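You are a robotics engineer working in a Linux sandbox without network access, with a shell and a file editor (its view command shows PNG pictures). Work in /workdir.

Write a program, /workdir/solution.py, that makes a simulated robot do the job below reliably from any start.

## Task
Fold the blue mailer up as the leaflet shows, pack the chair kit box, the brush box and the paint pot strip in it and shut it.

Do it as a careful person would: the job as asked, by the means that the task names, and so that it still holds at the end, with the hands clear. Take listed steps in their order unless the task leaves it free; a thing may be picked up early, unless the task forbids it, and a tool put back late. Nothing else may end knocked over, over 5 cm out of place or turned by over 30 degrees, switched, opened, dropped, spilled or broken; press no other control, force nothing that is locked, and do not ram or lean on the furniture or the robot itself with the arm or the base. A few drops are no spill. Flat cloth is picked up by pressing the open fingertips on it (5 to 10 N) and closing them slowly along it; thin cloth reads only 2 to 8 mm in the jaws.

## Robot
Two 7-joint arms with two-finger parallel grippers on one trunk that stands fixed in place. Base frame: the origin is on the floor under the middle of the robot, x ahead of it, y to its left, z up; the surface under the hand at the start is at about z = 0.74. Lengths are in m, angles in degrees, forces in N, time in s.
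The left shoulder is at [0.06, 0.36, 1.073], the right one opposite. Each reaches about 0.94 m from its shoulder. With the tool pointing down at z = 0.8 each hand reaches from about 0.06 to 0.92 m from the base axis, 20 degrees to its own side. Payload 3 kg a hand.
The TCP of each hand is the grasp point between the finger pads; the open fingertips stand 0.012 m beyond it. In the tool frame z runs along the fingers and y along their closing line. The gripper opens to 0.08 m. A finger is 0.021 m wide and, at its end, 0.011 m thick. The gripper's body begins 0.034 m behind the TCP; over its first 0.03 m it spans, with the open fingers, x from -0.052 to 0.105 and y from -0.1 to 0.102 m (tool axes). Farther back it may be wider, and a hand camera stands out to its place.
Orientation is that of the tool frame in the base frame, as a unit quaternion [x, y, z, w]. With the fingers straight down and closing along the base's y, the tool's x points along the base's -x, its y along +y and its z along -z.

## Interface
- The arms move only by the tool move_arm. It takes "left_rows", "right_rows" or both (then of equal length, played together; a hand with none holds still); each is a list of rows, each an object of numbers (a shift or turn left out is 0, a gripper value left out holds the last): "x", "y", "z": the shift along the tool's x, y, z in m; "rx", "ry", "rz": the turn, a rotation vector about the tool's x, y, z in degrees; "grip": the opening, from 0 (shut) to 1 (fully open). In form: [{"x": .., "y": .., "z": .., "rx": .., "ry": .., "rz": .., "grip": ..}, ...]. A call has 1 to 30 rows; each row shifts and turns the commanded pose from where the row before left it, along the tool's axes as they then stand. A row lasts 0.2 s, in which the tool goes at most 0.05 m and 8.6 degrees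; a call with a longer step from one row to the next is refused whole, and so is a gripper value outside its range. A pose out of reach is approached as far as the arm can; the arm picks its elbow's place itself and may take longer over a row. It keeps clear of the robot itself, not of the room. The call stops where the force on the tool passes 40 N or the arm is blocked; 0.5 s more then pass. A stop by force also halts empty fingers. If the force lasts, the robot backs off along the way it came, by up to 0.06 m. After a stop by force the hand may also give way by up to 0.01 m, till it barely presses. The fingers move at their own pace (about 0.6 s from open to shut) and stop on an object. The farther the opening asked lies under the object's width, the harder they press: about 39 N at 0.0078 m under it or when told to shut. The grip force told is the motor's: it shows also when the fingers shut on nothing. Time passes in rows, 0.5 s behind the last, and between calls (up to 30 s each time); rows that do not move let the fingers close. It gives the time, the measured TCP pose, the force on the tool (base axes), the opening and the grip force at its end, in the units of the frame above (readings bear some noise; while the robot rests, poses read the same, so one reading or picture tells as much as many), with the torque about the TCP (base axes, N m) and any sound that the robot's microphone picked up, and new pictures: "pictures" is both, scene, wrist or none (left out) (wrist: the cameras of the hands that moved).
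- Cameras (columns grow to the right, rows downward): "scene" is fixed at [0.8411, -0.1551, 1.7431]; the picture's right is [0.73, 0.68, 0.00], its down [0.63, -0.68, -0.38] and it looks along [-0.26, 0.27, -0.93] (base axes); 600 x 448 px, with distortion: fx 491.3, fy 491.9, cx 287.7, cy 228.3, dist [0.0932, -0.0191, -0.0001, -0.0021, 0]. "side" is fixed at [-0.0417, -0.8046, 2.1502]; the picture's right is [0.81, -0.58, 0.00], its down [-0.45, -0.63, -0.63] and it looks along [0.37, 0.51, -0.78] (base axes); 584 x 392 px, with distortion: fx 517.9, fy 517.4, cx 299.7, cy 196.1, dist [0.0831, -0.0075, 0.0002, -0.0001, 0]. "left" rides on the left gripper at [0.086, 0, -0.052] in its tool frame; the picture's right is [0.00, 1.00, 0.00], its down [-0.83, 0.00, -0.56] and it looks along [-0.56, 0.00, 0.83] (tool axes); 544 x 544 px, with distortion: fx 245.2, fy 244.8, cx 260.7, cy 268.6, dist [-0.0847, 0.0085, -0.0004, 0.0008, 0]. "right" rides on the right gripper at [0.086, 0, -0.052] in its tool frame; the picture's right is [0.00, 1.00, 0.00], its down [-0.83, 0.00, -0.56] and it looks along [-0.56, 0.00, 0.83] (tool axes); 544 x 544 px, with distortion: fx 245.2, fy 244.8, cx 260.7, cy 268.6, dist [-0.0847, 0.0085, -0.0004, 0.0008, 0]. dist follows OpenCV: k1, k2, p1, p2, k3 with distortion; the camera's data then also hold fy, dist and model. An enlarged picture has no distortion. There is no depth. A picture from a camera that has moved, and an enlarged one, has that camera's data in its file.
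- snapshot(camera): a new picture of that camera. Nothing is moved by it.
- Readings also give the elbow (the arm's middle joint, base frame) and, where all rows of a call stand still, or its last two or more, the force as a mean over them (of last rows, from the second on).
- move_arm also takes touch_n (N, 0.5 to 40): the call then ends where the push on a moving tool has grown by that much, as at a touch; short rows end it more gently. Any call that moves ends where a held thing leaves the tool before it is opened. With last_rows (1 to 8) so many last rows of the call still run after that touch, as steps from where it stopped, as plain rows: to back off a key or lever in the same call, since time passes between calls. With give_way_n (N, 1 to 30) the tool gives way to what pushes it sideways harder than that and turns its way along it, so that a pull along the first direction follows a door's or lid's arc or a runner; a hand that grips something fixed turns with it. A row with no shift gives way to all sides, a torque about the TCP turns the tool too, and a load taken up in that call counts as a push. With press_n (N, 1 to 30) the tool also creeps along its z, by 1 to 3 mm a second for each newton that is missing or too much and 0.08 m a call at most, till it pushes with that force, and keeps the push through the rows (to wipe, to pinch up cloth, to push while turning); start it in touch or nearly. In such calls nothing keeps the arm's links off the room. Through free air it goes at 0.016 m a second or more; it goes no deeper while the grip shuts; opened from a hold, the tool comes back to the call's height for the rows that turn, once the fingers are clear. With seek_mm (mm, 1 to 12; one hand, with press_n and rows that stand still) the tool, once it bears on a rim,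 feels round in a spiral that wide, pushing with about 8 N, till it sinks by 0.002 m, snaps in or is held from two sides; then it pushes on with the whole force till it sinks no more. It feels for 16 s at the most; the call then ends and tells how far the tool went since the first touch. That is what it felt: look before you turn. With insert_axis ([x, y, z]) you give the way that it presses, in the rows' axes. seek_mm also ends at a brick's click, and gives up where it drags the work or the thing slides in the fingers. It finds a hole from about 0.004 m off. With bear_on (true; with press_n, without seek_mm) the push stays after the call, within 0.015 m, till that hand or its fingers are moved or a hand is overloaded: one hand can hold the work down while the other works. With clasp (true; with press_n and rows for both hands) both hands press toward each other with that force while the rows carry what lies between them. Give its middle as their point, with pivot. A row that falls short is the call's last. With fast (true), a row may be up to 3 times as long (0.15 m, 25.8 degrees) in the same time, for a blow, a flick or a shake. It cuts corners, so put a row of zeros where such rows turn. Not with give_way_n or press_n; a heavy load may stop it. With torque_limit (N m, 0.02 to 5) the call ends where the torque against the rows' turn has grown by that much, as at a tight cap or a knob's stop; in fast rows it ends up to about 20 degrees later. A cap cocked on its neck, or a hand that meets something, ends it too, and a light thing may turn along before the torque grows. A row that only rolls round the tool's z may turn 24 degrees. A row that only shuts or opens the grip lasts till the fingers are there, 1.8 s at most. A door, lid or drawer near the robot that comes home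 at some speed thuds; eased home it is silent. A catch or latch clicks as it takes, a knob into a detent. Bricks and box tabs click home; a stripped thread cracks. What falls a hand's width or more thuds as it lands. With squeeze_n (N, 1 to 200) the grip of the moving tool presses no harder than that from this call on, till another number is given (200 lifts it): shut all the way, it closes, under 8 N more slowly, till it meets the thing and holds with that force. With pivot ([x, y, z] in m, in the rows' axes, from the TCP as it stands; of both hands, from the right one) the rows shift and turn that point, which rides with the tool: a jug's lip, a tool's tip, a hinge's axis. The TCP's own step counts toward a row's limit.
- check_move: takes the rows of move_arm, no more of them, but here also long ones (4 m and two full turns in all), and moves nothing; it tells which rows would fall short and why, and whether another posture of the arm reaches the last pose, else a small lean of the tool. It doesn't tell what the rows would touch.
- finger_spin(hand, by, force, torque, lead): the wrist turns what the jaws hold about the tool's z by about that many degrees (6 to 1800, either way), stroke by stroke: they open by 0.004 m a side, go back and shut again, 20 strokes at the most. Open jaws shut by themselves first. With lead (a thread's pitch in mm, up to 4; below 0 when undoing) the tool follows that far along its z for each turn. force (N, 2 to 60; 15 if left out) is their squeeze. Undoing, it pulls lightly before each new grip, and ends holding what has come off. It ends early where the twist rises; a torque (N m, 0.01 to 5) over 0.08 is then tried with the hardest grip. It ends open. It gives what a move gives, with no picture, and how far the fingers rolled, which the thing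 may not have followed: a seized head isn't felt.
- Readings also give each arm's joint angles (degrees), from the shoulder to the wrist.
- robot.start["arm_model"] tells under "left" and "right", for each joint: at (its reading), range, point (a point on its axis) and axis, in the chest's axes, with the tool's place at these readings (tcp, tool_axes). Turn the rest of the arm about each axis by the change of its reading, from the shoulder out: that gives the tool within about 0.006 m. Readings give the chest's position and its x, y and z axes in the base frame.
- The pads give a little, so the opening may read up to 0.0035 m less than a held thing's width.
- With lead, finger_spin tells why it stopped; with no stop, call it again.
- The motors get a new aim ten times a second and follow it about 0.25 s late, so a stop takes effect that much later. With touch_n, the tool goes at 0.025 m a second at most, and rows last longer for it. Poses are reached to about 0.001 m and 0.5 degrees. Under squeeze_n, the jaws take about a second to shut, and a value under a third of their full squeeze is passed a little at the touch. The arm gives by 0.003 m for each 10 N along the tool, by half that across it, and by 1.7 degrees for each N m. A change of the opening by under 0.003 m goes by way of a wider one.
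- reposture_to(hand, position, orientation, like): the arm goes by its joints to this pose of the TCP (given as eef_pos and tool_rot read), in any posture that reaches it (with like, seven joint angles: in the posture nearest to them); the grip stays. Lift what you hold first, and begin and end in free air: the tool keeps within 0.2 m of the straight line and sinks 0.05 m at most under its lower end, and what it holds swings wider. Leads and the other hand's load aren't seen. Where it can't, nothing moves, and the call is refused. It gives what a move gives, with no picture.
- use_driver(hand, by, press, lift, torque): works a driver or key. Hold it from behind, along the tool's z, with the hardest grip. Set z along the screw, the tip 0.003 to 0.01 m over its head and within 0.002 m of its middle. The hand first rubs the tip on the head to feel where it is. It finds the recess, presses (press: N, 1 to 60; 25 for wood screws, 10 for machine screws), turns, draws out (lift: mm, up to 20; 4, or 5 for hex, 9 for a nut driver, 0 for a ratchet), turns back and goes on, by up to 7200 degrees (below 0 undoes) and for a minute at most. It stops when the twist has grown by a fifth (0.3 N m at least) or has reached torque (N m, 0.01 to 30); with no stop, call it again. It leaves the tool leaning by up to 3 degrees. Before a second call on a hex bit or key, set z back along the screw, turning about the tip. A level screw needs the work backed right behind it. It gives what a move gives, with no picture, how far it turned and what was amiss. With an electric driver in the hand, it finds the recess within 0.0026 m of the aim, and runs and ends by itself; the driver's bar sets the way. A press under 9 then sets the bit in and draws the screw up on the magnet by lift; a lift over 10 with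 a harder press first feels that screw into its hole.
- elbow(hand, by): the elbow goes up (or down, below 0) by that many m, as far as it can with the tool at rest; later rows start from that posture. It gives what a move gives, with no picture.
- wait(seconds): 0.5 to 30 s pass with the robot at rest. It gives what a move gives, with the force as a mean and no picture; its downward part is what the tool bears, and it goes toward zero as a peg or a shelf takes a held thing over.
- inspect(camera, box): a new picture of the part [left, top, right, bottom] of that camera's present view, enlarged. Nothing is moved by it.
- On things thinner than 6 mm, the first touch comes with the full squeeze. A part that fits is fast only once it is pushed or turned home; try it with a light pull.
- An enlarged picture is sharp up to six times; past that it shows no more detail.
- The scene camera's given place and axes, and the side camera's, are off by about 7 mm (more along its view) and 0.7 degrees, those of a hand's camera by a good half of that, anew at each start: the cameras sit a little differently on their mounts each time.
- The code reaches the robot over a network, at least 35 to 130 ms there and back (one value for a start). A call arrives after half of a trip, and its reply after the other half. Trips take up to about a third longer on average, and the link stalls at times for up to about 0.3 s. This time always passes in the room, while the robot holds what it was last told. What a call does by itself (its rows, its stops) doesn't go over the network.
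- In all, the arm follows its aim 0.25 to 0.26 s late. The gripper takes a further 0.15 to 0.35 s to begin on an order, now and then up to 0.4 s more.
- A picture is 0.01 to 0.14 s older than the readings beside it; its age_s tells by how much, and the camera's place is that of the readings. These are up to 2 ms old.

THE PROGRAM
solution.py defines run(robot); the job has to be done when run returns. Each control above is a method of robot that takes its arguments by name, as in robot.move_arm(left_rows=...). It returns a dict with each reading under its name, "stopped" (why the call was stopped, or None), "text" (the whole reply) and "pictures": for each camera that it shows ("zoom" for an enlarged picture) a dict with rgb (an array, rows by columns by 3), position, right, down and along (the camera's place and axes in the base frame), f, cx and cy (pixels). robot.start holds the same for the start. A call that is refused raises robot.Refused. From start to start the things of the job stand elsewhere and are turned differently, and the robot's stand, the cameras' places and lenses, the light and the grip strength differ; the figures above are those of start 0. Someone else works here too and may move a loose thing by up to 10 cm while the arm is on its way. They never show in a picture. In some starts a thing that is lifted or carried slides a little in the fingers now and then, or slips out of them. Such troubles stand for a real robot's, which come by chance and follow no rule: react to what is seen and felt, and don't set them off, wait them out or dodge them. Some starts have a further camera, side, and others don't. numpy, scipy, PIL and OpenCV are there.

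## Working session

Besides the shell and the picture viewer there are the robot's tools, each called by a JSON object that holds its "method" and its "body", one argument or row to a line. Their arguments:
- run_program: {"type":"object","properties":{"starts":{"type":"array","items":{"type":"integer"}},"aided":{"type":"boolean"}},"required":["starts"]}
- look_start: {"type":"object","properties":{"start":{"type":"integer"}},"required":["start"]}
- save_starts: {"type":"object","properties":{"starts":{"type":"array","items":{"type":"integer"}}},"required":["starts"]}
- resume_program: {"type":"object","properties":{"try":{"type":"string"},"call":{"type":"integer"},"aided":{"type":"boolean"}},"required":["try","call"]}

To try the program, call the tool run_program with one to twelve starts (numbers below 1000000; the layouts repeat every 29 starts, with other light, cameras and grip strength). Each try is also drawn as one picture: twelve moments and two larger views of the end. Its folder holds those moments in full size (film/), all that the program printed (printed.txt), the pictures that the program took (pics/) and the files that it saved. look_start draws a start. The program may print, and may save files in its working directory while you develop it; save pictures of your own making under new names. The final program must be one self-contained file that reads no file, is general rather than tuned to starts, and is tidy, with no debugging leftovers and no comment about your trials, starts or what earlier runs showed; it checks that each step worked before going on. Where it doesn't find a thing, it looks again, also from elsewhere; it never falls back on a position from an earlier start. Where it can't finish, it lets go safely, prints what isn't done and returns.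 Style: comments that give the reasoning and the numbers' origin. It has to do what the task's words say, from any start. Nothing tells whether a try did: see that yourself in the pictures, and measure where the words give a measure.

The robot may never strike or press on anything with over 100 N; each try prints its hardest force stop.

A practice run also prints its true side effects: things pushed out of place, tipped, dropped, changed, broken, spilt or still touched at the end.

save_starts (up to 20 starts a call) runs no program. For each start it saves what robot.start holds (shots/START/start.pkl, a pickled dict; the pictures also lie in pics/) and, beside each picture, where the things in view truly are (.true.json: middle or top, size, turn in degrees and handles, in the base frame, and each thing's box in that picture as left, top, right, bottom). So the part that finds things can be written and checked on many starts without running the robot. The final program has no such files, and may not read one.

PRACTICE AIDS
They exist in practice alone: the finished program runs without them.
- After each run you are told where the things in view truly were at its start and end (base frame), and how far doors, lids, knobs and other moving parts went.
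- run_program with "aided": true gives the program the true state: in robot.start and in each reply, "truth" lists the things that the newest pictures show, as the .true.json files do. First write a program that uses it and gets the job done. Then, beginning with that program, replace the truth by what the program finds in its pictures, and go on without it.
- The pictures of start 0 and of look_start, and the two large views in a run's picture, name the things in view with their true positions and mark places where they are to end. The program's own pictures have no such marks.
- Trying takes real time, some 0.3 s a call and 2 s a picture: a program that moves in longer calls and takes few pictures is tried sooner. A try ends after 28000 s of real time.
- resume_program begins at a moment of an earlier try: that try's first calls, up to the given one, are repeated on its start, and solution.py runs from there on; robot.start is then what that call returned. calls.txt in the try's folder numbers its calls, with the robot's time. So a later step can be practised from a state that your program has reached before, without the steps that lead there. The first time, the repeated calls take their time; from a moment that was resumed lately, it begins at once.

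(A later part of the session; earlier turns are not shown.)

```bash
cd /workdir; cat dev/src/c_eyes.py dev/src/d_plan.py
```

```text
class Eyes:
    """Finds things in the hand cameras' pictures."""

    XS, YS, CELL = np.arange(200.0, 1150.0, 4.0), np.arange(-700.0, 800.0, 4.0), 4.0     # the map of the table

    def __init__(self, arms):
        self.arms, self.card = arms, Card()
        self.mounts = {side: np.zeros(6) for side in NAME}
        self.white, self.distances, self.board = {}, None, None

    def shoot(self, sides):
        arms = self.arms
        views = [View(arms.call('snapshot', camera=NAME[side])['pictures'][NAME[side]], side, self.mounts,
                      arm_balls(arms, side, True) + arm_balls(arms, -side, False)) for side in sides]
        for view in views:       # a camera's first picture shows mostly table
            self.white.setdefault(view.side, view.white)
        return views

    # ------------------------------------------------------------------- fitting the model

    def matches(self, views, state, band):
        """For each view: rim points, their places, the way across the edge and where the edge was found."""
        found = []
        for view in views:
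            which, local, pixels, way = self.card.edges(view, state)
            offset, ok = find_edges(view, pixels, way, band)
            found.append((which[ok], local[ok], way[ok], ((pixels * way).sum(1) + offset)[ok]))
        return found

    def misses(self, views, found, state, mounts):
        panels = self.card.panels(state)
        return np.concatenate([
            (view.project(self.card.points(panels, which, local), mounts[view.side]) * way).sum(1) - at
            for view, (which, local, way, at) in zip(views, found)])

    def settle(self, views, state, prior, spread, bands, calibrate=False):
        """Gauss-Newton steps that lay the model's edges on the pictures', searching ever nearer.

        Only numbers with a spread are moved.  With calibrate the cameras' mounts are fitted too.
        """
        count = len(state)
        guess = np.r_[state, self.mounts[LEFT], self.mounts[RIGHT]]
        prior = np.r_[prior, np.zeros(12)]
        spread = np.r_[spread, np.tile([3, 3, 3, 0.4, 0.4, 0.4], 2) * calibrate]     # as the robot's description says
        free = np.flatnonzero(spread)

        def misses(v):
            return self.misses(views, found, v[:count], {LEFT: v[count:count + 6], RIGHT: v[count + 6:]})

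        for band in bands:
            found = self.matches(views, guess[:count], band)
            miss = misses(guess)
            slopes = np.array([(misses(guess + 0.1 * (np.arange(len(guess)) == k)) - miss) / 0.1 for k in free]).T
            step, noise = np.zeros(len(free)), band / 2
            for _ in range(3):       # strays are weighed down
                weight = 1 / (noise ** 2 + 4 * (miss + slopes @ step) ** 2)
                step = -np.linalg.solve(slopes.T @ (weight[:, None] * slopes) + np.diag(spread[free] ** -2.0),
                                        slopes.T @ (weight * miss) + (guess - prior)[free] / spread[free] ** 2)
            guess[free] += step
            self.mounts.update({LEFT: guess[count:count + 6].copy(), RIGHT: guess[count + 6:].copy()})
        return guess[:count]

    def merit(self, views, state, band=1.5):
        """How well the state explains the pictures, and the share of its edges that are found."""
        merit, hits = 0.0, []
        for view in views:
            cover = self.card.cover(view, state)
            merit += (view.seen[cover] * np.sign(view.blue[cover] - BLUE)).sum() / 40
            _, _, pixels, way = self.card.edges(view, state)
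            hits += list(find_edges(view, pixels, way, band)[1])
        return merit + 2 * sum(hits) - len(hits), sum(hits) / max(len(hits), 40)

    # ----------------------------------------------------------------------- the flat blank

    def lay_out(self, views, images, z):
        """The mean of the images on the table's map, and where any view shows it."""
        seen = [view.flatten(view.seen, self.XS, self.YS, z) > 0.99 for view in views]
        total = sum(view.flatten(image, self.XS, self.YS, z) * s for view, image, s in zip(views, images, seen))
        return total / np.maximum(sum(seen), 1), sum(seen) > 0

    def search_blank(self, views):
        """Tries the blank's shape at every place and turn on the map."""
        blue, _ = self.lay_out(views, [np.sign(view.blue - BLUE) for view in views], 3)
        best, half = (-np.inf,), 80
        blue = np.pad(blue.astype(np.float32), half)
        for yaw in range(0, 360, 4):
            shape = np.zeros((2 * half + 1,) * 2, np.uint8)
            for outline in (self.card.corners - MIDDLE) @ rot(Z, yaw).T / self.CELL + half:
                cv2.fillConvexPoly(shape, outline[:, 1::-1].round().astype(np.int32), 1)
            rimmed = 2.0 * shape.astype(np.float32) - cv2.dilate(shape, np.ones((13, 13)))
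            score = cv2.matchTemplate(blue, rimmed, cv2.TM_CCORR)
            i, j = np.unravel_index(score.argmax(), score.shape)
            best = max(best, (score[i, j], self.XS[i], self.YS[j], yaw))
        return about_middle(*best[1:])

    def fit_blank(self, views, guess=None, calibrate=False):
        """The flat blank's frame, or None if the pictures do not all show it at one place."""
        spread = np.r_[50, 50, 20, np.zeros(len(FLAT))]
        for frame in ([guess] if guess else []) + [None]:
            frame = frame or self.search_blank(views)
            state = np.r_[frame.x, frame.y, frame.yaw, np.zeros(len(FLAT))]
            state = self.settle(views, state, state, spread, (12, 8, 6, 6, 4, 2, 1.5, 1.5), calibrate)
            if min(self.merit([view], state)[1] for view in views) > 0.55:
                return Frame(state[0], state[1], wrap(state[2]))
        return None

    def look_round(self, frame, azimuths, heights):
        """Pictures of the blank from both hands."""
        middle = ROOM.local(frame.point(MIDDLE))
        self.arms.together({side: [viewpoint(side, middle, azimuth, 230, height).opened(80)]
                            for side, azimuth, height in zip(NAME, azimuths, heights)}, frame=ROOM)
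        return self.shoot(NAME)

    def look_down(self, x):
        self.arms.together({side: [Pose((x, 30 - side * 200, 350), axes(-Z, Y), 80)] for side in NAME}, frame=ROOM)
        return self.shoot(NAME)

    def find_blank(self, guess):
        for azimuths in ((130, -130), (100, -150), (155, -100)):
            views = self.look_round(guess, azimuths, (300, 300))
            blank = self.fit_blank(views, guess)
            if blank:
                return blank
            guess = self.search_blank(self.look_down(520))
        raise Trouble('the blank is not to be seen')

    def blank_still_at(self, blank):
        views = self.shoot(NAME)
        state = np.r_[blank.x, blank.y, blank.yaw, np.zeros(len(FLAT))]
        fit = self.settle(views, state, state, np.r_[20, 20, 10, np.zeros(len(FLAT))], (12, 8, 4, 3))
        return self.merit(views, fit)[1] > 0.4 and np.linalg.norm((fit - state)[:3] * (1, 1, 3)) < 6

    # ------------------------------------------------------------------------------ the box

    def scan(self, views, state, tries):
        """Each try is {place in the state: values}; of all their combinations the best one is kept."""
        for grid in tries:
            states = np.tile(state, (1 + np.prod([len(values) for values in grid.values()]), 1))
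            states[1:, list(grid)] = list(itertools.product(*grid.values()))
            state = max(states, key=lambda s: self.merit(views, s, 3.5)[0] - 0.2 * abs(s - state).sum())
        return state

    def fit_box(self, sides, box, folds, loose):
        """The box's frame and the angles of the creases that may have moved; None if the model does not fit.

        The fit starts from each of the folds.  The loose creases may be at any angle that card rests at.
        """
        views, names, best = self.shoot(sides), list(FLAT), (-np.inf,)

        def angles(*creases, step=8):
            return {3 + names.index(name): np.arange(-96 if name == 'lid' else -16, 101, step) for name in creases}

        for shift, turn in ((0, 0), (24, 8), (120, 40)):     # ever farther from where it should be
            spread = np.r_[15, 15, 15, [25 if name in loose else 8 if name in SPINE else 2 for name in names]]
            tries = [angles(name) for name in names if name in loose]
            if shift:
                slide = np.linspace(-1, 1, 9)
                tries = [{0: box.x + shift * slide, 1: box.y + shift * slide}, {2: box.yaw + turn * slide},
                         angles('back wall', 'lid', step=14), angles('lid', 'tuck flap', step=14)] + tries
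            for fold in folds:
                start = state = np.r_[box.x, box.y, box.yaw, [fold[name] for name in names]]
                for bands in ((12, 8, 6, 4) if shift else (8, 6, 4), (4, 3, 2, 1.5, 1.5)):
                    state = self.scan(views, state, tries)
                    state = self.settle(views, state, np.where(spread > 8, state, start), spread, bands)
                best = max(best, (*self.merit(views, state), list(state)))
            _, share, state = best
            if share > 0.57:     # a good fit finds 0.6 of a shut box's edges, 0.9 of an open one's
                return Frame(*state[:3]), {name: state[3 + k] for k, name in enumerate(names) if spread[3 + k] > 2}
            loose = (*loose, *SPINE)
        return None

    # --------------------------------------------------------------------------- the things

    def match_thing(self, views, name, near, within, top, yaws, cell):
        """The best (score, x, y, yaw) for the thing's patches, each with a rim of another colour."""
        half, rim = int(75 / cell), 4.0
        xs, ys = (middle + cell * np.arange(-half - within // cell, half + within // cell + 1) for middle in near)
        grid = cell * np.stack(np.meshgrid(*[np.arange(-half, half + 1)] * 2, indexing='ij'), -1)
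        seen, maps, best = [view.flatten(view.seen, xs, ys, top) for view in views], [], (-np.inf,)
        for colour, *_, depth in PATCHES[name]:
            # What is coloured both on the level of a box's top and on that of its foot is its footprint.
            masks = [view.coloured(colour, self.white[view.side], 0.5 * (depth > 0)) for view in views]
            masks = [np.minimum(view.flatten(mask, xs, ys, top), view.flatten(mask, xs, ys, top - depth))
                     for view, mask in zip(views, masks)]
            maps.append(sum(s * (2 * mask - 1) for s, mask in zip(seen, masks)) / np.maximum(sum(seen), 1))
        for yaw in yaws:
            score, local = 0.0, grid @ rot(Z, yaw)[:2, :2]
            for (_, place, length, width, _), shown in zip(PATCHES[name], maps):
                out = (abs(local - (place, 0)) - (length / 2, width / 2)).max(2)
                inner = np.clip(0.5 - out / cell, 0, 1)
                outer = np.clip(0.5 - (out - rim) / cell, 0, 1) - inner
                inner *= np.where(out > -rim, 1, 0.3)        # the print is in the middle
                shape = (inner / inner.sum() - outer / outer.sum()) / 2 / len(maps)
                score = score + cv2.matchTemplate(shown, shape.astype(np.float32), cv2.TM_CCORR)
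            i, j = np.unravel_index(score.argmax(), score.shape)
            best = max(best, (score[i, j], xs[i + half], ys[j + half], yaw))
        return best

    def find_thing(self, views, name, near, within, top):
        """The frame of the thing whose top is that high, or None.  What is not the thing scores 0.2 at most."""
        yaws = range(0, 360 if len(PATCHES[name]) > 1 else 180, 6)
        _, x, y, yaw = self.match_thing(views, name, near, within, top, yaws, 3.0)
        score, x, y, yaw = self.match_thing(views, name, (x, y), 6, top, yaw + np.arange(-5, 6), 1.0)
        return Frame(x, y, yaw) if score > 0.3 else None

    def top_at(self, thing):
        """The height of the top of a thing that lies there: on the board, or beside it."""
        return THING_HEIGHT + BOARD_HEIGHT * (abs(self.board.local(thing.origin)[:2]) < BOARD_HALF).all()

    # --------------------------------------------------------------------------- the table

    def find_table_edge(self, views):
        """The x at which the bright table top begins: the farthest strong step that runs along y."""
        xs, ys, found = np.arange(250.0, 680.0), np.arange(-350.0, 550.0, 5.0), []
        for view in views:
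            light = np.log(view.flatten(view.rgb.min(2), xs, ys, 0) + 0.05)
            plain = view.flatten(view.seen * (view.blue < BLUE), xs, ys, 0) > 0.99
            usable = plain[6:] & plain[:-6]
            step = ((light[6:] - light[:-6]).clip(-0.5, 0.5) * usable).sum(1) / np.maximum(usable.sum(1), 40)
            if step.max() > 0.2:
                last = np.flatnonzero(step > 0.5 * step.max())[-1]
                near = slice(max(last - 7, 0), last + 2)
                found.append(np.average(xs[3:-3][near], weights=step[near].clip(0) ** 2))
        return float(np.median(found)) if len(found) > 1 else None

    def find_obstacles(self, views, blank, edge):
        """Maps whatever on the table is coloured or has sharp edges, apart from the blank."""
        busy = []
        for view in views:
            light = np.log(view.rgb.mean(2) + 0.05)
            busy.append(((ndimage.gaussian_gradient_magnitude(light, 1.0) > 0.03)
                         | (np.ptp(view.rgb, axis=2) > 0.2 * view.rgb.max(2))).astype(np.float32))
        share, _ = self.lay_out(views, busy, 0)
        taken = (share > 0.45) & (self.XS[:, None] > edge + 10)
        card = np.zeros(taken.shape, np.uint8)
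        for outline in (blank.point(self.card.corners)[..., :2] - (self.XS[0], self.YS[0])) / self.CELL:
            cv2.fillConvexPoly(card, outline[:, ::-1].round().astype(np.int32), 1)
        taken &= ~ndimage.binary_dilation(card, iterations=4)
        blobs, _ = ndimage.label(ndimage.binary_closing(taken, iterations=2))
        taken = (np.bincount(blobs.ravel()) > 40)[blobs] & (blobs > 0)
        taken = ndimage.binary_fill_holes(taken)
        # The board and its things, within 180 of the red box, are low enough for a hand's body to pass over.
        tall = taken & (np.hypot(self.XS[:, None] - self.board.x, self.YS - self.board.y) > 180)
        self.distances = [self.CELL * (ndimage.distance_transform_edt(~cells) - ndimage.distance_transform_edt(cells))
                          for cells in (taken, tall)]

    def clearance(self, points, tall=False):
        """How far these points are from the nearest obstacle, or the nearest tall one; below zero inside."""
        cells = np.moveaxis(points[..., :2] - (self.XS[0], self.YS[0]), -1, 0) / self.CELL
        return ndimage.map_coordinates(self.distances[tall], cells, order=1, mode='nearest')

    def survey(self):
        """The table's edge and the blank's frame.  Three views a hand also tell how its camera sits."""
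        for x in (500, 580, 440):
            views = self.look_down(x)
            guess = self.search_blank(views)
            views += self.look_round(guess, (100, -150), (330, 270)) + self.look_round(guess, (155, -85), (270, 330))
            blank = self.fit_blank(views, guess, calibrate=True)
            edge = blank and self.find_table_edge(views)
            self.board = self.find_thing(views, 'brush box', (620, -100), 400, BOARD_HEIGHT + THING_HEIGHT)
            if edge and self.board:      # the brush box lies in the board's middle
                self.find_obstacles(views, blank, edge)
                return edge, blank
            self.mounts.update({side: np.zeros(6) for side in NAME})
        raise Trouble('the blank, the brush box or the edge of the table is not to be seen')

# ------------------------------------------------------------- planning the slide of the blank
# Flat card gives nothing to grip, and a finger on top drags it only about half as far as it
# goes.  But two shut grippers in opposite inner corners of the outline cage it, and it follows
# them exactly.  A corner is given by the middle of the fingertips that sit in it (11 from both
# edges) and by the way out of it.

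def cages():
    """Each pair of corners that faces one another, as {hand: (place, way out)}, for both hands."""
    pairs = []
    for side in NAME:
        front_ear = (np.array([side * 143.0, -63.7]), np.array([side, -1.0]))
        back_ear = (np.array([-side * 143.0, 63.7]), np.array([-side, 1.0]))
        tuck = (np.array([-side * 83.5, 229.1]), np.array([-side, 1.0]))
        for a, b in ((front_ear, back_ear), (front_ear, tuck)):
            pairs += [{LEFT: a, RIGHT: b}, {LEFT: b, RIGHT: a}]
    return pairs


CAGES = cages()


def reach_corner(side, place, way):
    """For a corner at this place that opens that way: how far the hand leans over the blank to reach
    it (20 at the most), and how far it still falls short.
    """
    out = place - SHOULDER[side]
    distance = np.linalg.norm(out, axis=-1)
    gain, short = WRIST * (out * way).sum(-1) / distance / np.sqrt(2), distance + 12 - REACH
    sine = np.clip(short / np.maximum(gain, 1), 0, cs(20)[1] * np.clip(gain / 80, 0, 1))
    return np.degrees(np.arcsin(sine)), short - sine * gain


def about_middle(x, y, yaw):
    """The frame of a blank whose centre of area lies at (x, y)."""
    return Frame(*((x, y) - (rot(Z, yaw) @ MIDDLE)[:2]), yaw)


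def plan_carry(blank, goal, edge, clearance):
    """The first carry on the cheapest way to the goal, as (cage, frames); None if none can start.

    The search runs on a lattice of places, turns and cages.  clearance(points) tells how far
    points on the table are from anything that must not be touched.
    """
    cell, turn, regrip = 12.0, 5.0, 60.0     # a change of cage costs as much as 60 cells
    start, end = blank.point(MIDDLE)[:2], goal.point(MIDDLE)[:2]
    lines = [np.arange(np.floor((min(a, b) - e) / cell) - 8, np.ceil((max(a, b) - e) / cell) + 9) * cell + e
             for a, b, e in zip(start, end, end)]
    yaws = goal.yaw + np.arange(0, 360, turn)
    middle = np.stack(np.meshgrid(*lines, indexing='ij'), -1)[:, :, None]
    spins = np.array([rot(Z, yaw)[:2, :2] for yaw in yaws])

    def placed(point):
        return middle + spins @ (point - MIDDLE[:2])

    room = np.min([clearance(placed(point)) for point in outline_points(35)], axis=0)
    first = (*(np.argmin(abs(line - a)) for line, a in zip(lines, start)),
             int(round((blank.yaw - goal.yaw) / turn)) % len(yaws))
    last = (*(np.argmin(abs(line - a)) for line, a in zip(lines, end)), 0)
    # The blank may start nearer to something than is liked, and its weight stays on the table.
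    free = (room >= min(8.0, room[first], room[last])) & (middle[..., 0] > min(edge + 100, start[0] - cell))
    usable = []
    for cage in CAGES:
        tips = {side: placed(place + 3 * way) for side, (place, way) in cage.items()}
        across = tips[LEFT] - tips[RIGHT]
        # With the hands' line more than 55 degrees off the shoulders' the arms would meet.
        ok = free & (abs(np.arctan2(across[..., 0], across[..., 1])) < np.radians(55))
        for side, p in tips.items():
            ok &= (reach_corner(side, p, spins @ cage[side][1])[1] < 1) & (p[..., 0] > edge + 5)
            ok &= (clearance(p) > 20) & (clearance(p, tall=True) > 112)      # the fingers, and the hand's body
        usable.append(ok)
    usable = np.array(usable)
    number = np.cumsum(usable).reshape(usable.shape) - 1
    links = []
    for shift in itertools.product((-1, 0, 1), repeat=3):
        both = usable & np.roll(usable, shift, (1, 2, 3))
        both[:, [0, -1]] = both[:, :, [0, -1]] = False       # only the turn wraps round
        if any(shift):
            links.append((both, np.roll(number, shift, (1, 2, 3)), np.linalg.norm(shift)))
    for shift in range(1, len(CAGES)):
        links.append((usable & np.roll(usable, shift, 0), np.roll(number, shift, 0), regrip))
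    nodes = np.argwhere(usable)
    off = abs(nodes[:, 1:] - first)
    off[:, 2] = np.minimum(off[:, 2], len(yaws) - off[:, 2])
    in_reach = np.array([all(reach_corner(side, blank.point((*place, 0))[:2], blank.R[:2, :2] @ way)[1] < 8
                             for side, (place, way) in cage.items()) for cage in CAGES])
    sources = np.flatnonzero((off.max(1) <= 1) & in_reach[nodes[:, 0]])
    targets = np.flatnonzero((nodes[:, 1:] == last).all(1))
    if not len(sources) or not len(targets):
        return None
    graph = sparse.coo_matrix((np.concatenate([np.full(both.sum(), cost) for both, _, cost in links]),
                               (np.concatenate([number[both] for both, _, _ in links]),
                                np.concatenate([other[both] for both, other, _ in links]))), (len(nodes),) * 2)
    cost, onward, _ = dijkstra(graph, directed=False, indices=targets, min_only=True, return_predecessors=True)
    node = min(sources, key=lambda n: cost[n])
    if not np.isfinite(cost[node]):
        return None
    cage, frames = nodes[node][0], []
    while node >= 0 and nodes[node][0] == cage:
        _, i, j, k = nodes[node]
        frames.append(about_middle(lines[0][i], lines[1][j], yaws[k]))
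        node = onward[node]
    return CAGES[cage], frames



# ---------------------------------------------------------------------- choosing the box's place

def area(side, x0, x1, y0, y1, high=False):
    """Points round a rectangle on one side of the box; a high one may lie over the board."""
    corners = [(x, y, high) for x, y in rectangle(side * x0, side * x1, y0, y1)]
    return np.array(between(corners + corners[:1], 10))


def best_place(clearance, xs, yaws, points, hands=()):
    """The frame near (545, 130), where both arms get all round the box, in which these points of the
    table are clear and the hands reach these (side, pose).  Also gives the cost of any frame.
    """
    def cost(x, y, yaw):
        places, spin = np.stack(np.broadcast_arrays(x, y), -1), rot(Z, yaw)[:2, :2]
        total = np.linalg.norm(places - (545, 130), axis=-1) + 4 * abs(wrap(yaw + 90))
        spots = places[..., None, :] + points[:, :2] @ spin.T
        room = np.where(points[:, 2], clearance(spots, tall=True), clearance(spots))
        total = total + 10 * np.maximum(8 - room.min(-1), 0)
        for side, pose in hands:
            wrist = pose.back(WRIST).p
            level = np.linalg.norm(places + spin @ wrist[:2] - SHOULDER[side], axis=-1)
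            total = total + 20 * np.maximum(np.hypot(level, SHOULDER_HEIGHT - wrist[2]) - REACH + 10, 0)
        return total

    xs, ys = np.asarray(xs, float), np.arange(10.0, 420.0, 6.0)
    costs = np.array([cost(xs[:, None], ys, yaw) for yaw in yaws])
    k, i, j = np.unravel_index(costs.argmin(), costs.shape)
    return Frame(xs[i], ys[j], yaws[k]), lambda frame: cost(np.array([frame.x]), frame.y, frame.yaw)[0]
```

```bash
cd /workdir; cat dev/src/z_dev.py dev/build dev/final dev/sm dev/ed.py dev/src/m.py; cat dev/src/c_vision.py
```

```text
# ---- development wrapper
import pickle, sys, builtins, traceback, os, time
np.set_printoptions(precision=1, suppress=True, linewidth=160)
REAL = 'S' not in globals() and 'Sim' not in globals()
_LOG = open('log.txt', 'w') if REAL else sys.stdout
def print(*a): builtins.print(*(('  !! SAID',) if sys._getframe(1).f_code.co_name in ('do','bring_blank','close','pack','work') else ()),*a, file=_LOG, flush=True)
EDGES={(0.581, 0.227): 400, (0.521, 0.128): 350, (0.526, 0.245): 400, (0.542, 0.123): 450, (0.549, 0.13): 400, (0.578, 0.139): 450, (0.583, 0.299): 400, (0.52, 0.065): 400, (0.461, 0.179): 350, (0.628, 0.235): 500, (0.528, 0.199): 400, (0.726, 0.341): 500, (0.711, 0.182): 450, (0.499, 0.171): 400, (0.608, 0.362): 450, (0.586, 0.059): 450, (0.524, 0.085): 400, (0.55, 0.222): 350, (0.619, 0.184): 450, (0.53, 0.23): 400, (0.672, 0.232): 450, (0.45, 0.166): 350, (0.531, 0.167): 400, (0.553, 0.151): 400, (0.649, 0.098): 400, (0.596, 0.073): 450, (0.544, 0.089): 450, (0.776, 0.199): 550, (0.635, 0.223): 450}
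def things(r):
    t=r.get('truth',[])
    if isinstance(t,dict): t=t.get('things',t)
    return {x['name']:x for x in t}
def angles(t):
    o=' '.join(''.join(w[0] for w in n.split()[2:]).upper()+f"={x['now']:.0f}" for n,x in sorted(t.items()) if 'now' in x and abs(x['now'])>2.5)
    if 'blue mailer' in t: m=t['blue mailer']; o+=f" | {m['centre'][0]*1000:.0f} {m['centre'][1]*1000:.0f} {m['yaw']}"+(f" tilt {m['tilt']}" if m['tilt']>1 else '')
    return o
_N=[0]
def dump(tag,o):
    _N[0]+=1
    for p in o['pics'].values(): p=dict(p)
    pickle.dump(o,open(f'look{_N[0]:03d}_{tag}.pkl','wb'))
    print(f'LOOK {_N[0]} {tag}:',angles(o['truth']))
_call=Arms.call; _C=[0]
def call(s,control,**kw):
    if REAL and _J: _ST[_C[0]]=pickle.dumps(enc(_J[0])); pickle.dump((_C[0],_ST[_C[0]]),_SF); _SF.flush()
    _C[0]+=1
    f=sys._getframe(1); chain=[]
    while f:
        if isinstance(f.f_locals.get('self'),Job) and f.f_code.co_name[0]!='<': chain.append(f'{f.f_code.co_name}')
        f=f.f_back
    r=_call(s,control,**kw)
    if control!='snapshot':
        o=f"#{_C[0]} {chain[0] if chain else ''}"
        for k in NAME:
            n=NAME[k]
            if n+'_rows' in kw or kw.get('hand')==n: o+=f" {n[0].upper()}{np.round(s.pose(k).p,1).tolist()} F{np.round(s.force(k)).astype(int).tolist()} g{s.gap(k):.1f} q{np.round(r[n+'_joint angles']).astype(int).tolist()}".replace(', ',',')
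        print(o)
        x=' | '.join(l for l in r['text'].split('\n') if l and not (control=='elbow' and 'out of reach' in l) and not l.startswith(('time','left_','right_','chest','left joints allow','right joints allow','stops so far')))
        if x: print('  !!',x[:400])
        if not REAL: print('       ',s.robot.report())
    return r
Arms.call=call
_refine=Arms.refine; _ERR=[]
def refine(s,side):
    _ERR.append((_C[0],side,*(s.measured(side).p-s.aim[side].p),s.doubt[side])); _refine(s,side)
Arms.refine=refine
_J=[]; _ST={}; _SF=open('states.pkl','wb') if REAL else None
SKIP=('robot','reading','views','T','now','card','distances')
def enc(o,top=None):
    if type(o).__name__ in('Job','Arms','Eyes','Pose','Frame','Pinch','Card'):
        return ('__o',type(o).__name__,{k:enc(v) for k,v in o.__dict__.items() if k not in SKIP and not callable(v) and not(k=='arms' and type(o).__name__!='Job')})
    if isinstance(o,dict): return {k:enc(v) for k,v in o.items()}
    if type(o) in(list,tuple): return type(o)(enc(v) for v in o)
    return o
def dec(o,into=None):
    if type(o) is tuple and len(o)==3 and isinstance(o[0],str) and o[0]=='__o':
        n=into if into is not None else object.__new__(globals()[o[1]])
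        for k,v in o[2].items(): setattr(n,k,dec(v,getattr(n,k,None) if k in('arms','eyes') else None))
        return n
    if isinstance(o,dict): return {k:dec(v) for k,v in o.items()}
    if type(o) in(list,tuple): return type(o)(dec(v) for v in o)
    return o
def restore(job,run,n):
    f=open(f'/workdir/runs/{run}/states.pkl','rb')
    while True:
        k,b=pickle.load(f)
        if k==n:
            dec(pickle.loads(b),job); _C[0]=n; p=f'/workdir/runs/{run}/dist.pkl'
            job.eyes.distances=pickle.load(open(p,'rb')) if os.path.exists(p) else [np.full((len(Eyes.XS),len(Eyes.YS)),500.0)]*2
            _N[0]=n; return
def see(job,tag='',cam='side'):
    r=job.arms.call('snapshot',camera=cam); print('SEE',tag,angles(things(r)))
def run(robot):
    job=Job(robot); _J.append(job)
    try: MAIN(job)
    except Exception:
        e=sys.exc_info(); print('FAIL',repr(e[1]),[(f.name,f.lineno) for f in traceback.extract_tb(e[2])][2:])
    pickle.dump((_C[0],pickle.dumps(enc(job))),_SF); _SF.flush()
    pickle.dump(job.eyes.distances,open('dist.pkl','wb'))
    print('END',angles(things(robot.snapshot(camera='scene')))); np.save('err.npy',np.array(_ERR))
def MAIN(job): job.work()
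def see_all(job,tag='',cams=('scene','left','right'),keep=None):
    T={}
    for c in cams: T.update(things(job.arms.call('snapshot',camera=c)))
    o=angles(T)
    if keep: o=' '.join(w for w in o.split('|')[0].split() if re.match(keep,w))+' |'+o.split('|')[-1]
    print('SEE',tag,o); return T
#!/bin/bash
# build [truth|vision] [main.py]
cd /workdir/dev/src; cat a_base.py b_card.py c_vision.py c_eyes.py $([ "$1" = truth ] && echo c_truth.py || echo c_spy.py) d_plan.py e_job.py z_dev.py $2 > /workdir/solution.py; python3 /workdir/dev/lint.py /workdir/solution.py; python3 -m py_compile /workdir/solution.py
#!/bin/bash
# builds the tidy single file
cd /workdir/dev/src; python3 - <<'P'
import re
parts=[open(f+'.py').read().strip('\n') for f in 'a_base b_card c_vision c_eyes d_plan e_job'.split()]
s='\n\n\n'.join(parts)+'\n'
s=re.sub(r'\n{4,}','\n\n\n',s)
s=re.sub(r'([^\n])\n\n(# -{8,})',r'\1\n\n\n\2',s)
open('/workdir/solution.py','w').write(s)
P
python3 /workdir/dev/lint.py /workdir/solution.py 1; python3 -m py_compile /workdir/solution.py; wc /workdir/solution.py
#!/bin/bash
# summary of the runs with this number prefix
for d in /workdir/runs/$1_*; do echo "== $(basename $d)"; grep -E "!!|FAIL|${2:-NOTHING}" $d/log.txt | grep -v -E "heard: (a )?click|is folded|as much as was asked|!! stopped in row [0-9] \(.*left the tool" | sed -E 's/ [A-Z]+=-?[01]( |$)/ /g; s/ \(the readings are.*one//; s/approached as far as the arm can//' | cut -c1-${3:-170}; done

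def sub(f,a,b,n=1):
    f='/workdir/dev/src/'+f.replace('.py','')+'.py'; s=open(f).read(); assert s.count(a)>=1,(f,a); open(f,'w').write(s.replace(a,b) if n==0 else s.replace(a,b,n))
def cut(f,a,b,new):
    f='/workdir/dev/src/'+f.replace('.py','')+'.py'; s=open(f).read(); i=s.index(a); j=s.index(b,i) if b else len(s); open(f,'w').write(s[:i]+new+s[j:])
def MAIN(job):
    arms=job.arms; r=arms.robot
    def t(gaps):
        rep=r.move_arm(left_rows=[dict(x=0.001*(-1)**k,grip=g/80) for k,g in enumerate(gaps)]); return round(1000*rep['left_finger_gap'],1)
    print(t([56]*5))
    print('same',[t([56]) for _ in range(8)],[t([56]*3) for _ in range(4)])
    print('small 1 row',[(g,t([g])) for g in (55,54,53,52,51,50,49,48)])
    for n in (2,3,4,6,8):
        t([70]*4); t([56]*4)
        print('small',n,[(56-n*(j+1),t([56-n*j-k-1 for k in range(n)])) for j in range(4)])
    t([70]*4); t([56]*4)
    print('4 steps',[(g,t([g])) for g in (52,48,44,40,36,32)])
    t([70]*4); t([56]*4)
    print('4 steps rows',t([52,52,48,48,44]),t([44,40,40,36,32]))


# ------------------------------------------------------------------------------------ seeing

CAMERA_AT, CAMERA_ALONG = np.array([86.0, 0.0, -52.0]), unit((-0.563, 0.0, 0.826))     # in the tool frame
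SIZE = 680           # of a picture once its lens distortion is taken out
BLUE = 0.22          # (b - r) / (b + r) is about 0.45 on the card and under 0.1 on table, board and hands


def camera_pose(eye, target):
    """The hand's pose for a level picture from the eye toward the target, the fingers hanging down."""
    along = unit(target - eye)
    R = axes(along, np.cross(Z, along)) @ axes(CAMERA_ALONG, Y).T
    return Pose(eye - R @ CAMERA_AT, R)


def viewpoint(side, target, azimuth, distance, height):
    """A camera pose round the target, drawn toward the shoulder as far as the arm's reach needs."""
    for pull in range(0, 400, 15):
        eye = target + (*(distance * np.array(cs(azimuth))), height)
        eye[:2] += pull * unit(SHOULDER[side] - eye[:2])
        pose = camera_pose(eye, target + 0.25 * height * Z)
        if np.linalg.norm(pose.back(WRIST).p[:2] - SHOULDER[side]) < REACH - 40:
            break
    return pose


def arm_balls(arms, side, own):
    """Balls (x, y, z, radius) that cover the fingers, and of the other arm all up to its elbow."""
    hand, gap = arms.measured(side), arms.gap(side)
    balls = [(0, way * (gap / 2 + y), z, r) for way in (-1, 1) for y, z, r in ((5, 3, 15), (9, -12, 15), (15, -27, 17))]
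    if not own:
        balls += [(0, y, -62, 42) for y in (-70, -35, 0, 35, 70)] + [(0, 0, z, 58) for z in (-95, -145, -200)]
        balls += [(60, 0, -80, 30), (95, 0, -62, 30)]
    balls = [(*(hand.p + hand.R @ ball[:3]), ball[3]) for ball in balls]
    elbow = 1000 * np.array(arms.reading[NAME[side] + '_elbow'])
    return balls + ([] if own else [(*p, 80) for p in np.linspace(hand.back(WRIST).p, elbow, 7)])


def sample(image, pixels, border=0.0):
    return ndimage.map_coordinates(image, [pixels[..., 1], pixels[..., 0]], order=1, cval=border)


class View:
    """A hand camera's picture, straightened and with the table's colour taken for white."""

    def __init__(self, picture, side, mounts, balls):
        self.side, self.mounts, self.f = side, mounts, picture['f']
        self.given = 1000 * np.array(picture['position']), np.array([picture[k] for k in ('right', 'down', 'along')])
        lens = np.array([[self.f, 0, picture['cx']], [0, picture.get('fy', self.f), picture['cy']], [0, 0, 1]])
        plain = np.array([[self.f, 0, SIZE / 2], [0, self.f, SIZE / 2], [0, 0, 1]])
        maps = cv2.initUndistortRectifyMap(lens, np.array(picture.get('dist', [0.0] * 5)), None, plain,
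                                           (SIZE, SIZE), cv2.CV_32FC1)
        rgb = np.asarray(picture['rgb'], np.float32)
        seen = cv2.erode(cv2.remap(np.ones(rgb.shape[:2], np.uint8), *maps, cv2.INTER_NEAREST), np.ones((7, 7)))
        seen[int(SIZE / 2 + 0.68 * self.f):] = 0         # the hand's own body
        for *centre, radius in balls:
            p = self.local(np.array(centre))
            if p[2] > max(0.5 * radius, 0.4 * np.linalg.norm(p)):
                cv2.circle(seen, tuple(map(int, self.project(np.array(centre)))),
                           int(self.f * radius * np.linalg.norm(p) / p[2] ** 2), 0, -1)
        self.seen = seen.astype(np.float32)
        rgb = cv2.GaussianBlur(cv2.remap(rgb, *maps, cv2.INTER_CUBIC), (0, 0), 0.6).clip(0)
        pixels = rgb[seen > 0]
        pixels = pixels[(pixels.max(1) < 250) & (pixels.min(1) > 0.7 * pixels.max(1))]
        self.white = np.median(pixels[pixels.min(1) >= np.median(pixels.min(1))], axis=0)
        self.rgb = rgb / self.white
        self.chroma = self.rgb[..., 2] - self.rgb[..., 0]
        self.blue = self.chroma / (self.rgb[..., 2] + self.rgb[..., 0] + 0.06)

    def coloured(self, colour, white, glare):
        """1 where the picture has this colour, and glare where it is too bright to tell.

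        A close view shows no table, so the camera's colour of the table is given.
        """
        cast = self.white / white
        hsv = cv2.cvtColor((self.rgb * cast / cast.mean()).astype(np.float32), cv2.COLOR_RGB2HSV)
        hsv[..., 0] = (hsv[..., 0] + 60) % 360 - 60
        within = ((hsv >= COLOURS[colour][0]) & (hsv <= COLOURS[colour][1])).all(2)
        return np.maximum(within, glare * ((self.rgb * self.white).max(2) > 245)).astype(np.float32)

    def camera(self, mount=None):
        """Place and axes (as rows), put right by the error of the mount: a shift and a turn."""
        mount = self.mounts[self.side] if mount is None else mount
        place, rows = self.given
        return place + mount[:3] @ rows, cv2.Rodrigues(np.radians(mount[3:]))[0] @ rows

    def local(self, points, mount=None):
        place, rows = self.camera(mount)
        return (points - place) @ rows.T

    def project(self, points, mount=None):
        p = self.local(points, mount)
        return SIZE / 2 + self.f * p[..., :2] / np.maximum(p[..., 2:], 1.0)

    def flatten(self, image, xs, ys, z):
        """The image laid out on the level z over the table, x down the rows and y along them."""
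        pixels = self.project(np.stack(np.meshgrid(xs, ys, [TABLE + z], indexing='ij'), -1)[:, :, 0])
        return cv2.remap(image, pixels.clip(-9, 2 * SIZE).astype(np.float32), None, cv2.INTER_LINEAR)


class Card:
    """The jointed model of the mailer.  A state is (x, y, yaw) and then each crease's angle."""

    def __init__(self):
        self.names = list(PANELS)
        self.corners = np.zeros((len(PANELS), 10, 3))
        self.walls = np.zeros((len(PANELS), 10, 3))      # each outline as half planes
        rim = []
        for k, (_, _, _, outline) in enumerate(PANELS.values()):
            outline = np.array(outline, float)
            self.corners[k, :, :2] = outline[np.minimum(np.arange(10), len(outline) - 1)]
            for j, (a, b) in enumerate(zip(outline, np.roll(outline, -1, axis=0))):
                out = unit((b[1] - a[1], a[0] - b[0]))
                out *= np.sign(out @ (a - outline.mean(0)))
                self.walls[k, j] = (*out, -out @ a)
                count = max(1, round(np.linalg.norm(b - a) / 6))
                rim += [(k, *(a + (b - a) * (i + 0.5) / count), 0, *out, 0) for i in range(count)]
        rim = np.array(rim)
        rim = rim[~((abs(rim[:, 1]) < 16) & (rim[:, 2] < -110))]         # the thumb notch
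        self.owner, self.rim, self.out = rim[:, 0].astype(int), rim[:, 1:4], rim[:, 4:]
        beyond = np.c_[(self.rim + 0.8 * self.out)[:, :2], np.ones(len(rim))]
        self.creased = ((self.walls @ beyond.T).max(1) <= 0).any(0)
        self.rim += self.creased[:, None] * self.out     # a fold bulges past its crease

    def panels(self, state):
        """Axes and origin of the flat blank's frame as each panel carries it."""
        Rs, origins = [rot(Z, state[2])], [np.array([state[0], state[1], TABLE + HALF_CARD])]
        for (parent, way, crease, _), angle in zip(list(PANELS.values())[1:], state[3:]):
            R, origin = Rs[self.names.index(parent)], origins[self.names.index(parent)]
            Rs.append(R @ cv2.Rodrigues(np.radians(angle) * np.array([way[1], -way[0], 0.0]))[0])
            origins.append(origin + (R - Rs[-1]) @ (crease * way))
        return np.array(Rs), np.array(origins)

    def points(self, panels, which, local):
        Rs, origins = panels
        return np.einsum('nij,nj->ni', Rs[self.owner[which]], local) + origins[self.owner[which]]

    def crossings(self, panels, eye, points):
        """For each panel and point, the share of the way at which the line of sight meets the panel."""
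        Rs, origins = panels
        start, way = np.einsum('kij,ki->kj', Rs, eye - origins), (points - eye) @ Rs
        share = -start[:, None, 2] / (way[..., 2] + 1e-9)
        spot = start[:, None] + share[..., None] * way
        spot[..., 2] = 1
        return np.where(((spot @ self.walls.transpose(0, 2, 1)).max(2) <= 0) & (share > 0), share, np.inf)

    def edges(self, view, state):
        """Rim points where blue should end in this view: at a brown cut edge, or before the background.

        Gives their numbers, their places on the panels, their pixels and the way out of the blue.
        """
        panels, eye, every = self.panels(state), view.camera()[0], np.arange(len(self.rim))
        Rs = panels[0][self.owner]
        to_eye = np.einsum('nij,ni->nj', Rs, eye - self.points(panels, every, self.rim))
        distance = np.linalg.norm(to_eye, axis=1)
        facing, cut = to_eye[:, 2] / distance, (to_eye * self.out).sum(1) / distance
        local = self.rim + np.sign(facing)[:, None] * HALF_CARD * Z
        points, past = self.points(panels, every, local), self.points(panels, every, local + 3 * self.out)
        before, behind = self.crossings(panels, eye, points), self.crossings(panels, eye, past)
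        before = np.minimum(before, self.crossings(panels, eye, self.points(panels, every, local - 5 * self.out)))
        before[self.owner, every] = behind[self.owner, every] = np.inf
        pixels = view.project(points)
        along = view.project(self.points(panels, every, local + np.cross(self.out, Z))) - pixels
        way = along[:, ::-1] * (1, -1) / (np.linalg.norm(along, axis=1)[:, None] + 1e-9)
        way *= np.sign(((view.project(past) - pixels) * way).sum(1))[:, None]
        good = (before.min(0) > 1 - 1 / distance) & (abs(facing) > 0.12) & (sample(view.seen, pixels) > 0.99)
        good &= np.isinf(behind.min(0)) | (~self.creased & (cut > 0.3) & (behind.min(0) > 1 + 4 / distance))
        return every[good], local[good], pixels[good], way[good]

    def cover(self, view, state):
        """The pixels that the card covers."""
        Rs, origins = self.panels(state)
        mask = np.zeros((SIZE, SIZE), np.uint8)
        for outline in view.project(self.corners @ Rs.transpose(0, 2, 1) + origins[:, None]):
            cv2.fillConvexPoly(mask, (outline.clip(-4000, 4000) * 8).astype(np.int32), 1, shift=3)
        return mask > 0


def find_edges(view, pixels, way, band):
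    """How far along each way the blue ends, within the band; and whether it does."""
    steps = np.arange(-band - 2, band + 2.1, 0.5)
    line = pixels[:, None] + steps[:, None] * way[:, None]
    chroma, blue, seen = (sample(image, line) for image in (view.chroma, view.blue, view.seen))
    drop = (chroma[:, 2:-6] - chroma[:, 6:-2]) / np.maximum(chroma[:, :-8], 0.08)
    fall = chroma[:, 2:-6] - chroma[:, 6:-2]
    peak = (fall >= chroma[:, 1:-7] - chroma[:, 5:-3]) & (fall > chroma[:, 3:-5] - chroma[:, 7:-1])
    edge = peak & (drop > 0.25) & (blue[:, :-8] > BLUE) & (seen[:, 8:] > 0.99)
    edge &= np.minimum(blue[:, 6:-2], blue[:, 8:]) < 0.7 * blue[:, :-8]
    nearest = np.where(edge, abs(steps[4:-4]), np.inf).argmin(1)
    rows = np.arange(len(pixels))
    a, b, c = (chroma[rows, nearest + 2 + k] - chroma[rows, nearest + 6 + k] for k in (-1, 0, 1))
    return steps[4 + nearest] + np.clip(0.25 * (c - a) / np.maximum(2 * b - a - c, 1e-9), -0.5, 0.5), edge.any(1)
```

```bash
cd /workdir; grep -n -E "raise_walls|pin |LOOK|!!" runs/079_start64/log.txt | cut -c1-260 | head -70; cat dev/src/c_spy.py
```

```text
2:LOOK 1 look_down:  | 583 299 -120.0
4:LOOK 2 look_round:  | 583 299 -120.0
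6:LOOK 3 look_round:  | 583 299 -120.0
11:LOOK 4 blank_still_at:  | 583 299 -120.0
19:LOOK 5 look_round:  | 485 304 -92.0
20:#23 raise_walls L[-240.8,-21.3,231.7] F[1,1,0] g79.7 q[-7,-1,-25,134,23,63,-47]
21:#24 pin L[-51.9,8.2,54.2] F[0,0,0] g0.2 q[5,24,-11,133,38,52,21]
22:#25 pin L[-51.1,9.0,23.0] F[0,0,0] g0.2 q[4,28,-10,131,40,50,19]
23:#26 pin L[-50.7,8.9,18.4] F[1,-1,6] g0.2 q[4,29,-10,131,40,49,18]
24:#27 pin L[-50.7,8.9,18.1] F[2,-8,24] g0.2 q[4,29,-10,131,40,49,18]
25:#28 pin L[-50.7,8.9,18.1] F[2,-4,26] g0.2 q[4,29,-10,131,41,49,18]
26:#29 pin L[-50.7,8.8,18.1] F[0,1,24] g0.2 q[4,29,-10,131,41,48,18]
27:#30 raise_walls R[63.7,-115.4,6.0] F[0,0,0] g47.7 q[62,51,8,96,-76,47,40]
28:#31 raise_walls R[62.3,-95.0,5.6] F[0,0,0] g47.7 q[61,52,8,94,-76,46,38]
29:#32 raise_walls R[61.4,-83.6,50.3] F[-1,-1,-2] g4.1 q[54,47,12,96,-67,43,27]
30:#33 raise_walls R[61.5,-83.6,50.3] F[-2,1,1] g2.6 q[55,47,12,96,-67,43,27]
31:#34 raise_walls L[-49.9,4.5,67.4] F[0,1,-1] g0.2 q[5,21,-11,134,37,53,22]
32:#35 pin L[-67.4,204.1,56.9] F[0,0,0] g0.2 q[0,48,-9,87,33,71,32]
33:#36 pin L[-68.7,203.6,22.5] F[0,0,0] g0.2 q[0,52,-8,86,34,69,31]
34:#37 pin L[-68.3,204.0,18.6] F[1,-3,7] g0.2 q[0,52,-8,86,34,68,32]
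35:#38 pin L[-68.3,204.1,18.2] F[1,-11,24] g0.2 q[0,53,-8,85,34,68,32]
36:#39 pin L[-68.3,204.0,18.2] F[2,-1,25] g0.2 q[0,52,-8,86,34,68,31]
37:#40 raise_walls R[60.9,-20.4,147.2] F[2,-5,3] g2.4 q[47,40,17,93,-56,46,9]
38:  !! right hand out of reach, approached as far as the arm can: row 12 (row 12: the arm would meet the other arm; short by 0.005 m and 0.0 degrees)
39:  !! SAID Trying to raise the front and back walls: a pose was out of reach.
46:LOOK 6 fit_box: FW=16 | 530 301 -91.0
50:LOOK 7 blank_still_at: BW=25 FW=16 | 530 301 -91.0
51:  !! blank not still
54:LOOK 8 look_round: FW=16 | 530 301 -91.0
56:LOOK 9 look_down: BW=25 FW=16 | 530 301 -91.0
58:LOOK 10 look_round: FW=16 | 530 301 -91.0
60:LOOK 11 look_down: BW=25 FW=16 | 530 301 -91.0
62:LOOK 12 look_round: BW=25 FW=16 | 530 301 -91.0
64:LOOK 13 look_down: BW=25 FW=16 | 530 301 -91.0
67:  !! SAID Stopped, as the blank is not to be seen.  Not done: raising the front and back walls; setting them upright; the right ears and side wall; the left ears and side wall; the lid's wings; packing the three things; shutting the lid.

_Eyes=Eyes
def _short(n): return ''.join(w[0] for w in n.split()).upper()
class Eyes(_Eyes):
    def __init__(s,arms): _Eyes.__init__(s,arms); s.T={}; s.now={}
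    def shoot(s,sides):
        a=s.arms; pics={}; T={}; real=a.call
        def call(control,**kw):
            r=real(control,**kw); T.update(things(r)); pics[{'left':LEFT,'right':RIGHT}[kw['camera']]]=r['pictures'][kw['camera']]; return r
        a.call=call
        try: vs=_Eyes.shoot(s,sides)
        finally: del a.call
        s.T.update(T); s.now=T; f=sys._getframe(1); L=f.f_locals
        more=((L['box'].x,L['box'].y,L['box'].yaw),[dict(x) for x in L['folds']],L['loose']) if f.f_code.co_name=='fit_box' else ()
        dump(f.f_code.co_name,dict(pics=pics,truth=T,reading={k:v for k,v in a.reading.items() if k.startswith(('left_','right_'))},more=more,mounts=dict(s.mounts),white=dict(s.white)))
        return vs
    def survey(s):
        r=_Eyes.survey(s); print('SURVEY edge %.0f at %.0f %.0f %.0f'%(r[0],r[1].x,r[1].y,r[1].yaw),'board %.0f %.0f %.0f'%(s.board.x,s.board.y,s.board.yaw)); return r
    def blank_still_at(s,B):
        r=_Eyes.blank_still_at(s,B)
        if not r: print('  !! blank not still')
        return r
    def fit_box(s,sides,box,folds,loose):
        t=time.process_time(); r=_Eyes.fit_box(s,sides,box,folds,loose); t=time.process_time()-t
        if not r: print('  !! FIT none %.0fs'%t); return r
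        m=s.now.get('blue mailer'); o='FIT %.0fs %.0f %.0f %.1f'%(t,r[0].x,r[0].y,r[0].yaw); bad=False
        if m: e=np.array([r[0].x-1000*m['centre'][0],r[0].y-1000*m['centre'][1],wrap(r[0].yaw-m['yaw'])]); o+=f' err {e}'; bad=abs(e).max()>(3.5 if loose else 7)
        for n,a in r[1].items():
            t=s.now.get('blue mailer '+n); o+=f' {_short(n)}={a:.0f}'+(f"({t['now']:.0f})" if t else '')
            if t and abs(t['now']-a)>10 and 'top' not in n and 'inner' not in n: bad=True
        print(('  !! ' if bad else '')+o); return r
    def match_thing(s,*a):
        r=_Eyes.match_thing(s,*a); s.score=r[0]; return r
    def find_thing(s,views,name,near,within,top,*a):
        r=_Eyes.find_thing(s,views,name,near,within,top,*a); t=s.now.get(name); o=f'THING {sys._getframe(1).f_code.co_name} {name} {s.score:.2f}'
        if r and t: o+=f" err {-r.local(1000*np.array(t['centre']))[:2]} {(r.yaw-t['yaw']+90)%180-90:.0f} z{top-(1000*t['centre'][2]-732):.0f}"
        if t: o+=f" inbox {s.arms.frame.local(1000*np.array(t['centre']))} {wrap(t['yaw']-s.arms.frame.yaw):.0f} tilt {t['tilt']}"
        print(o+('' if r else ' NONE')); return r
```

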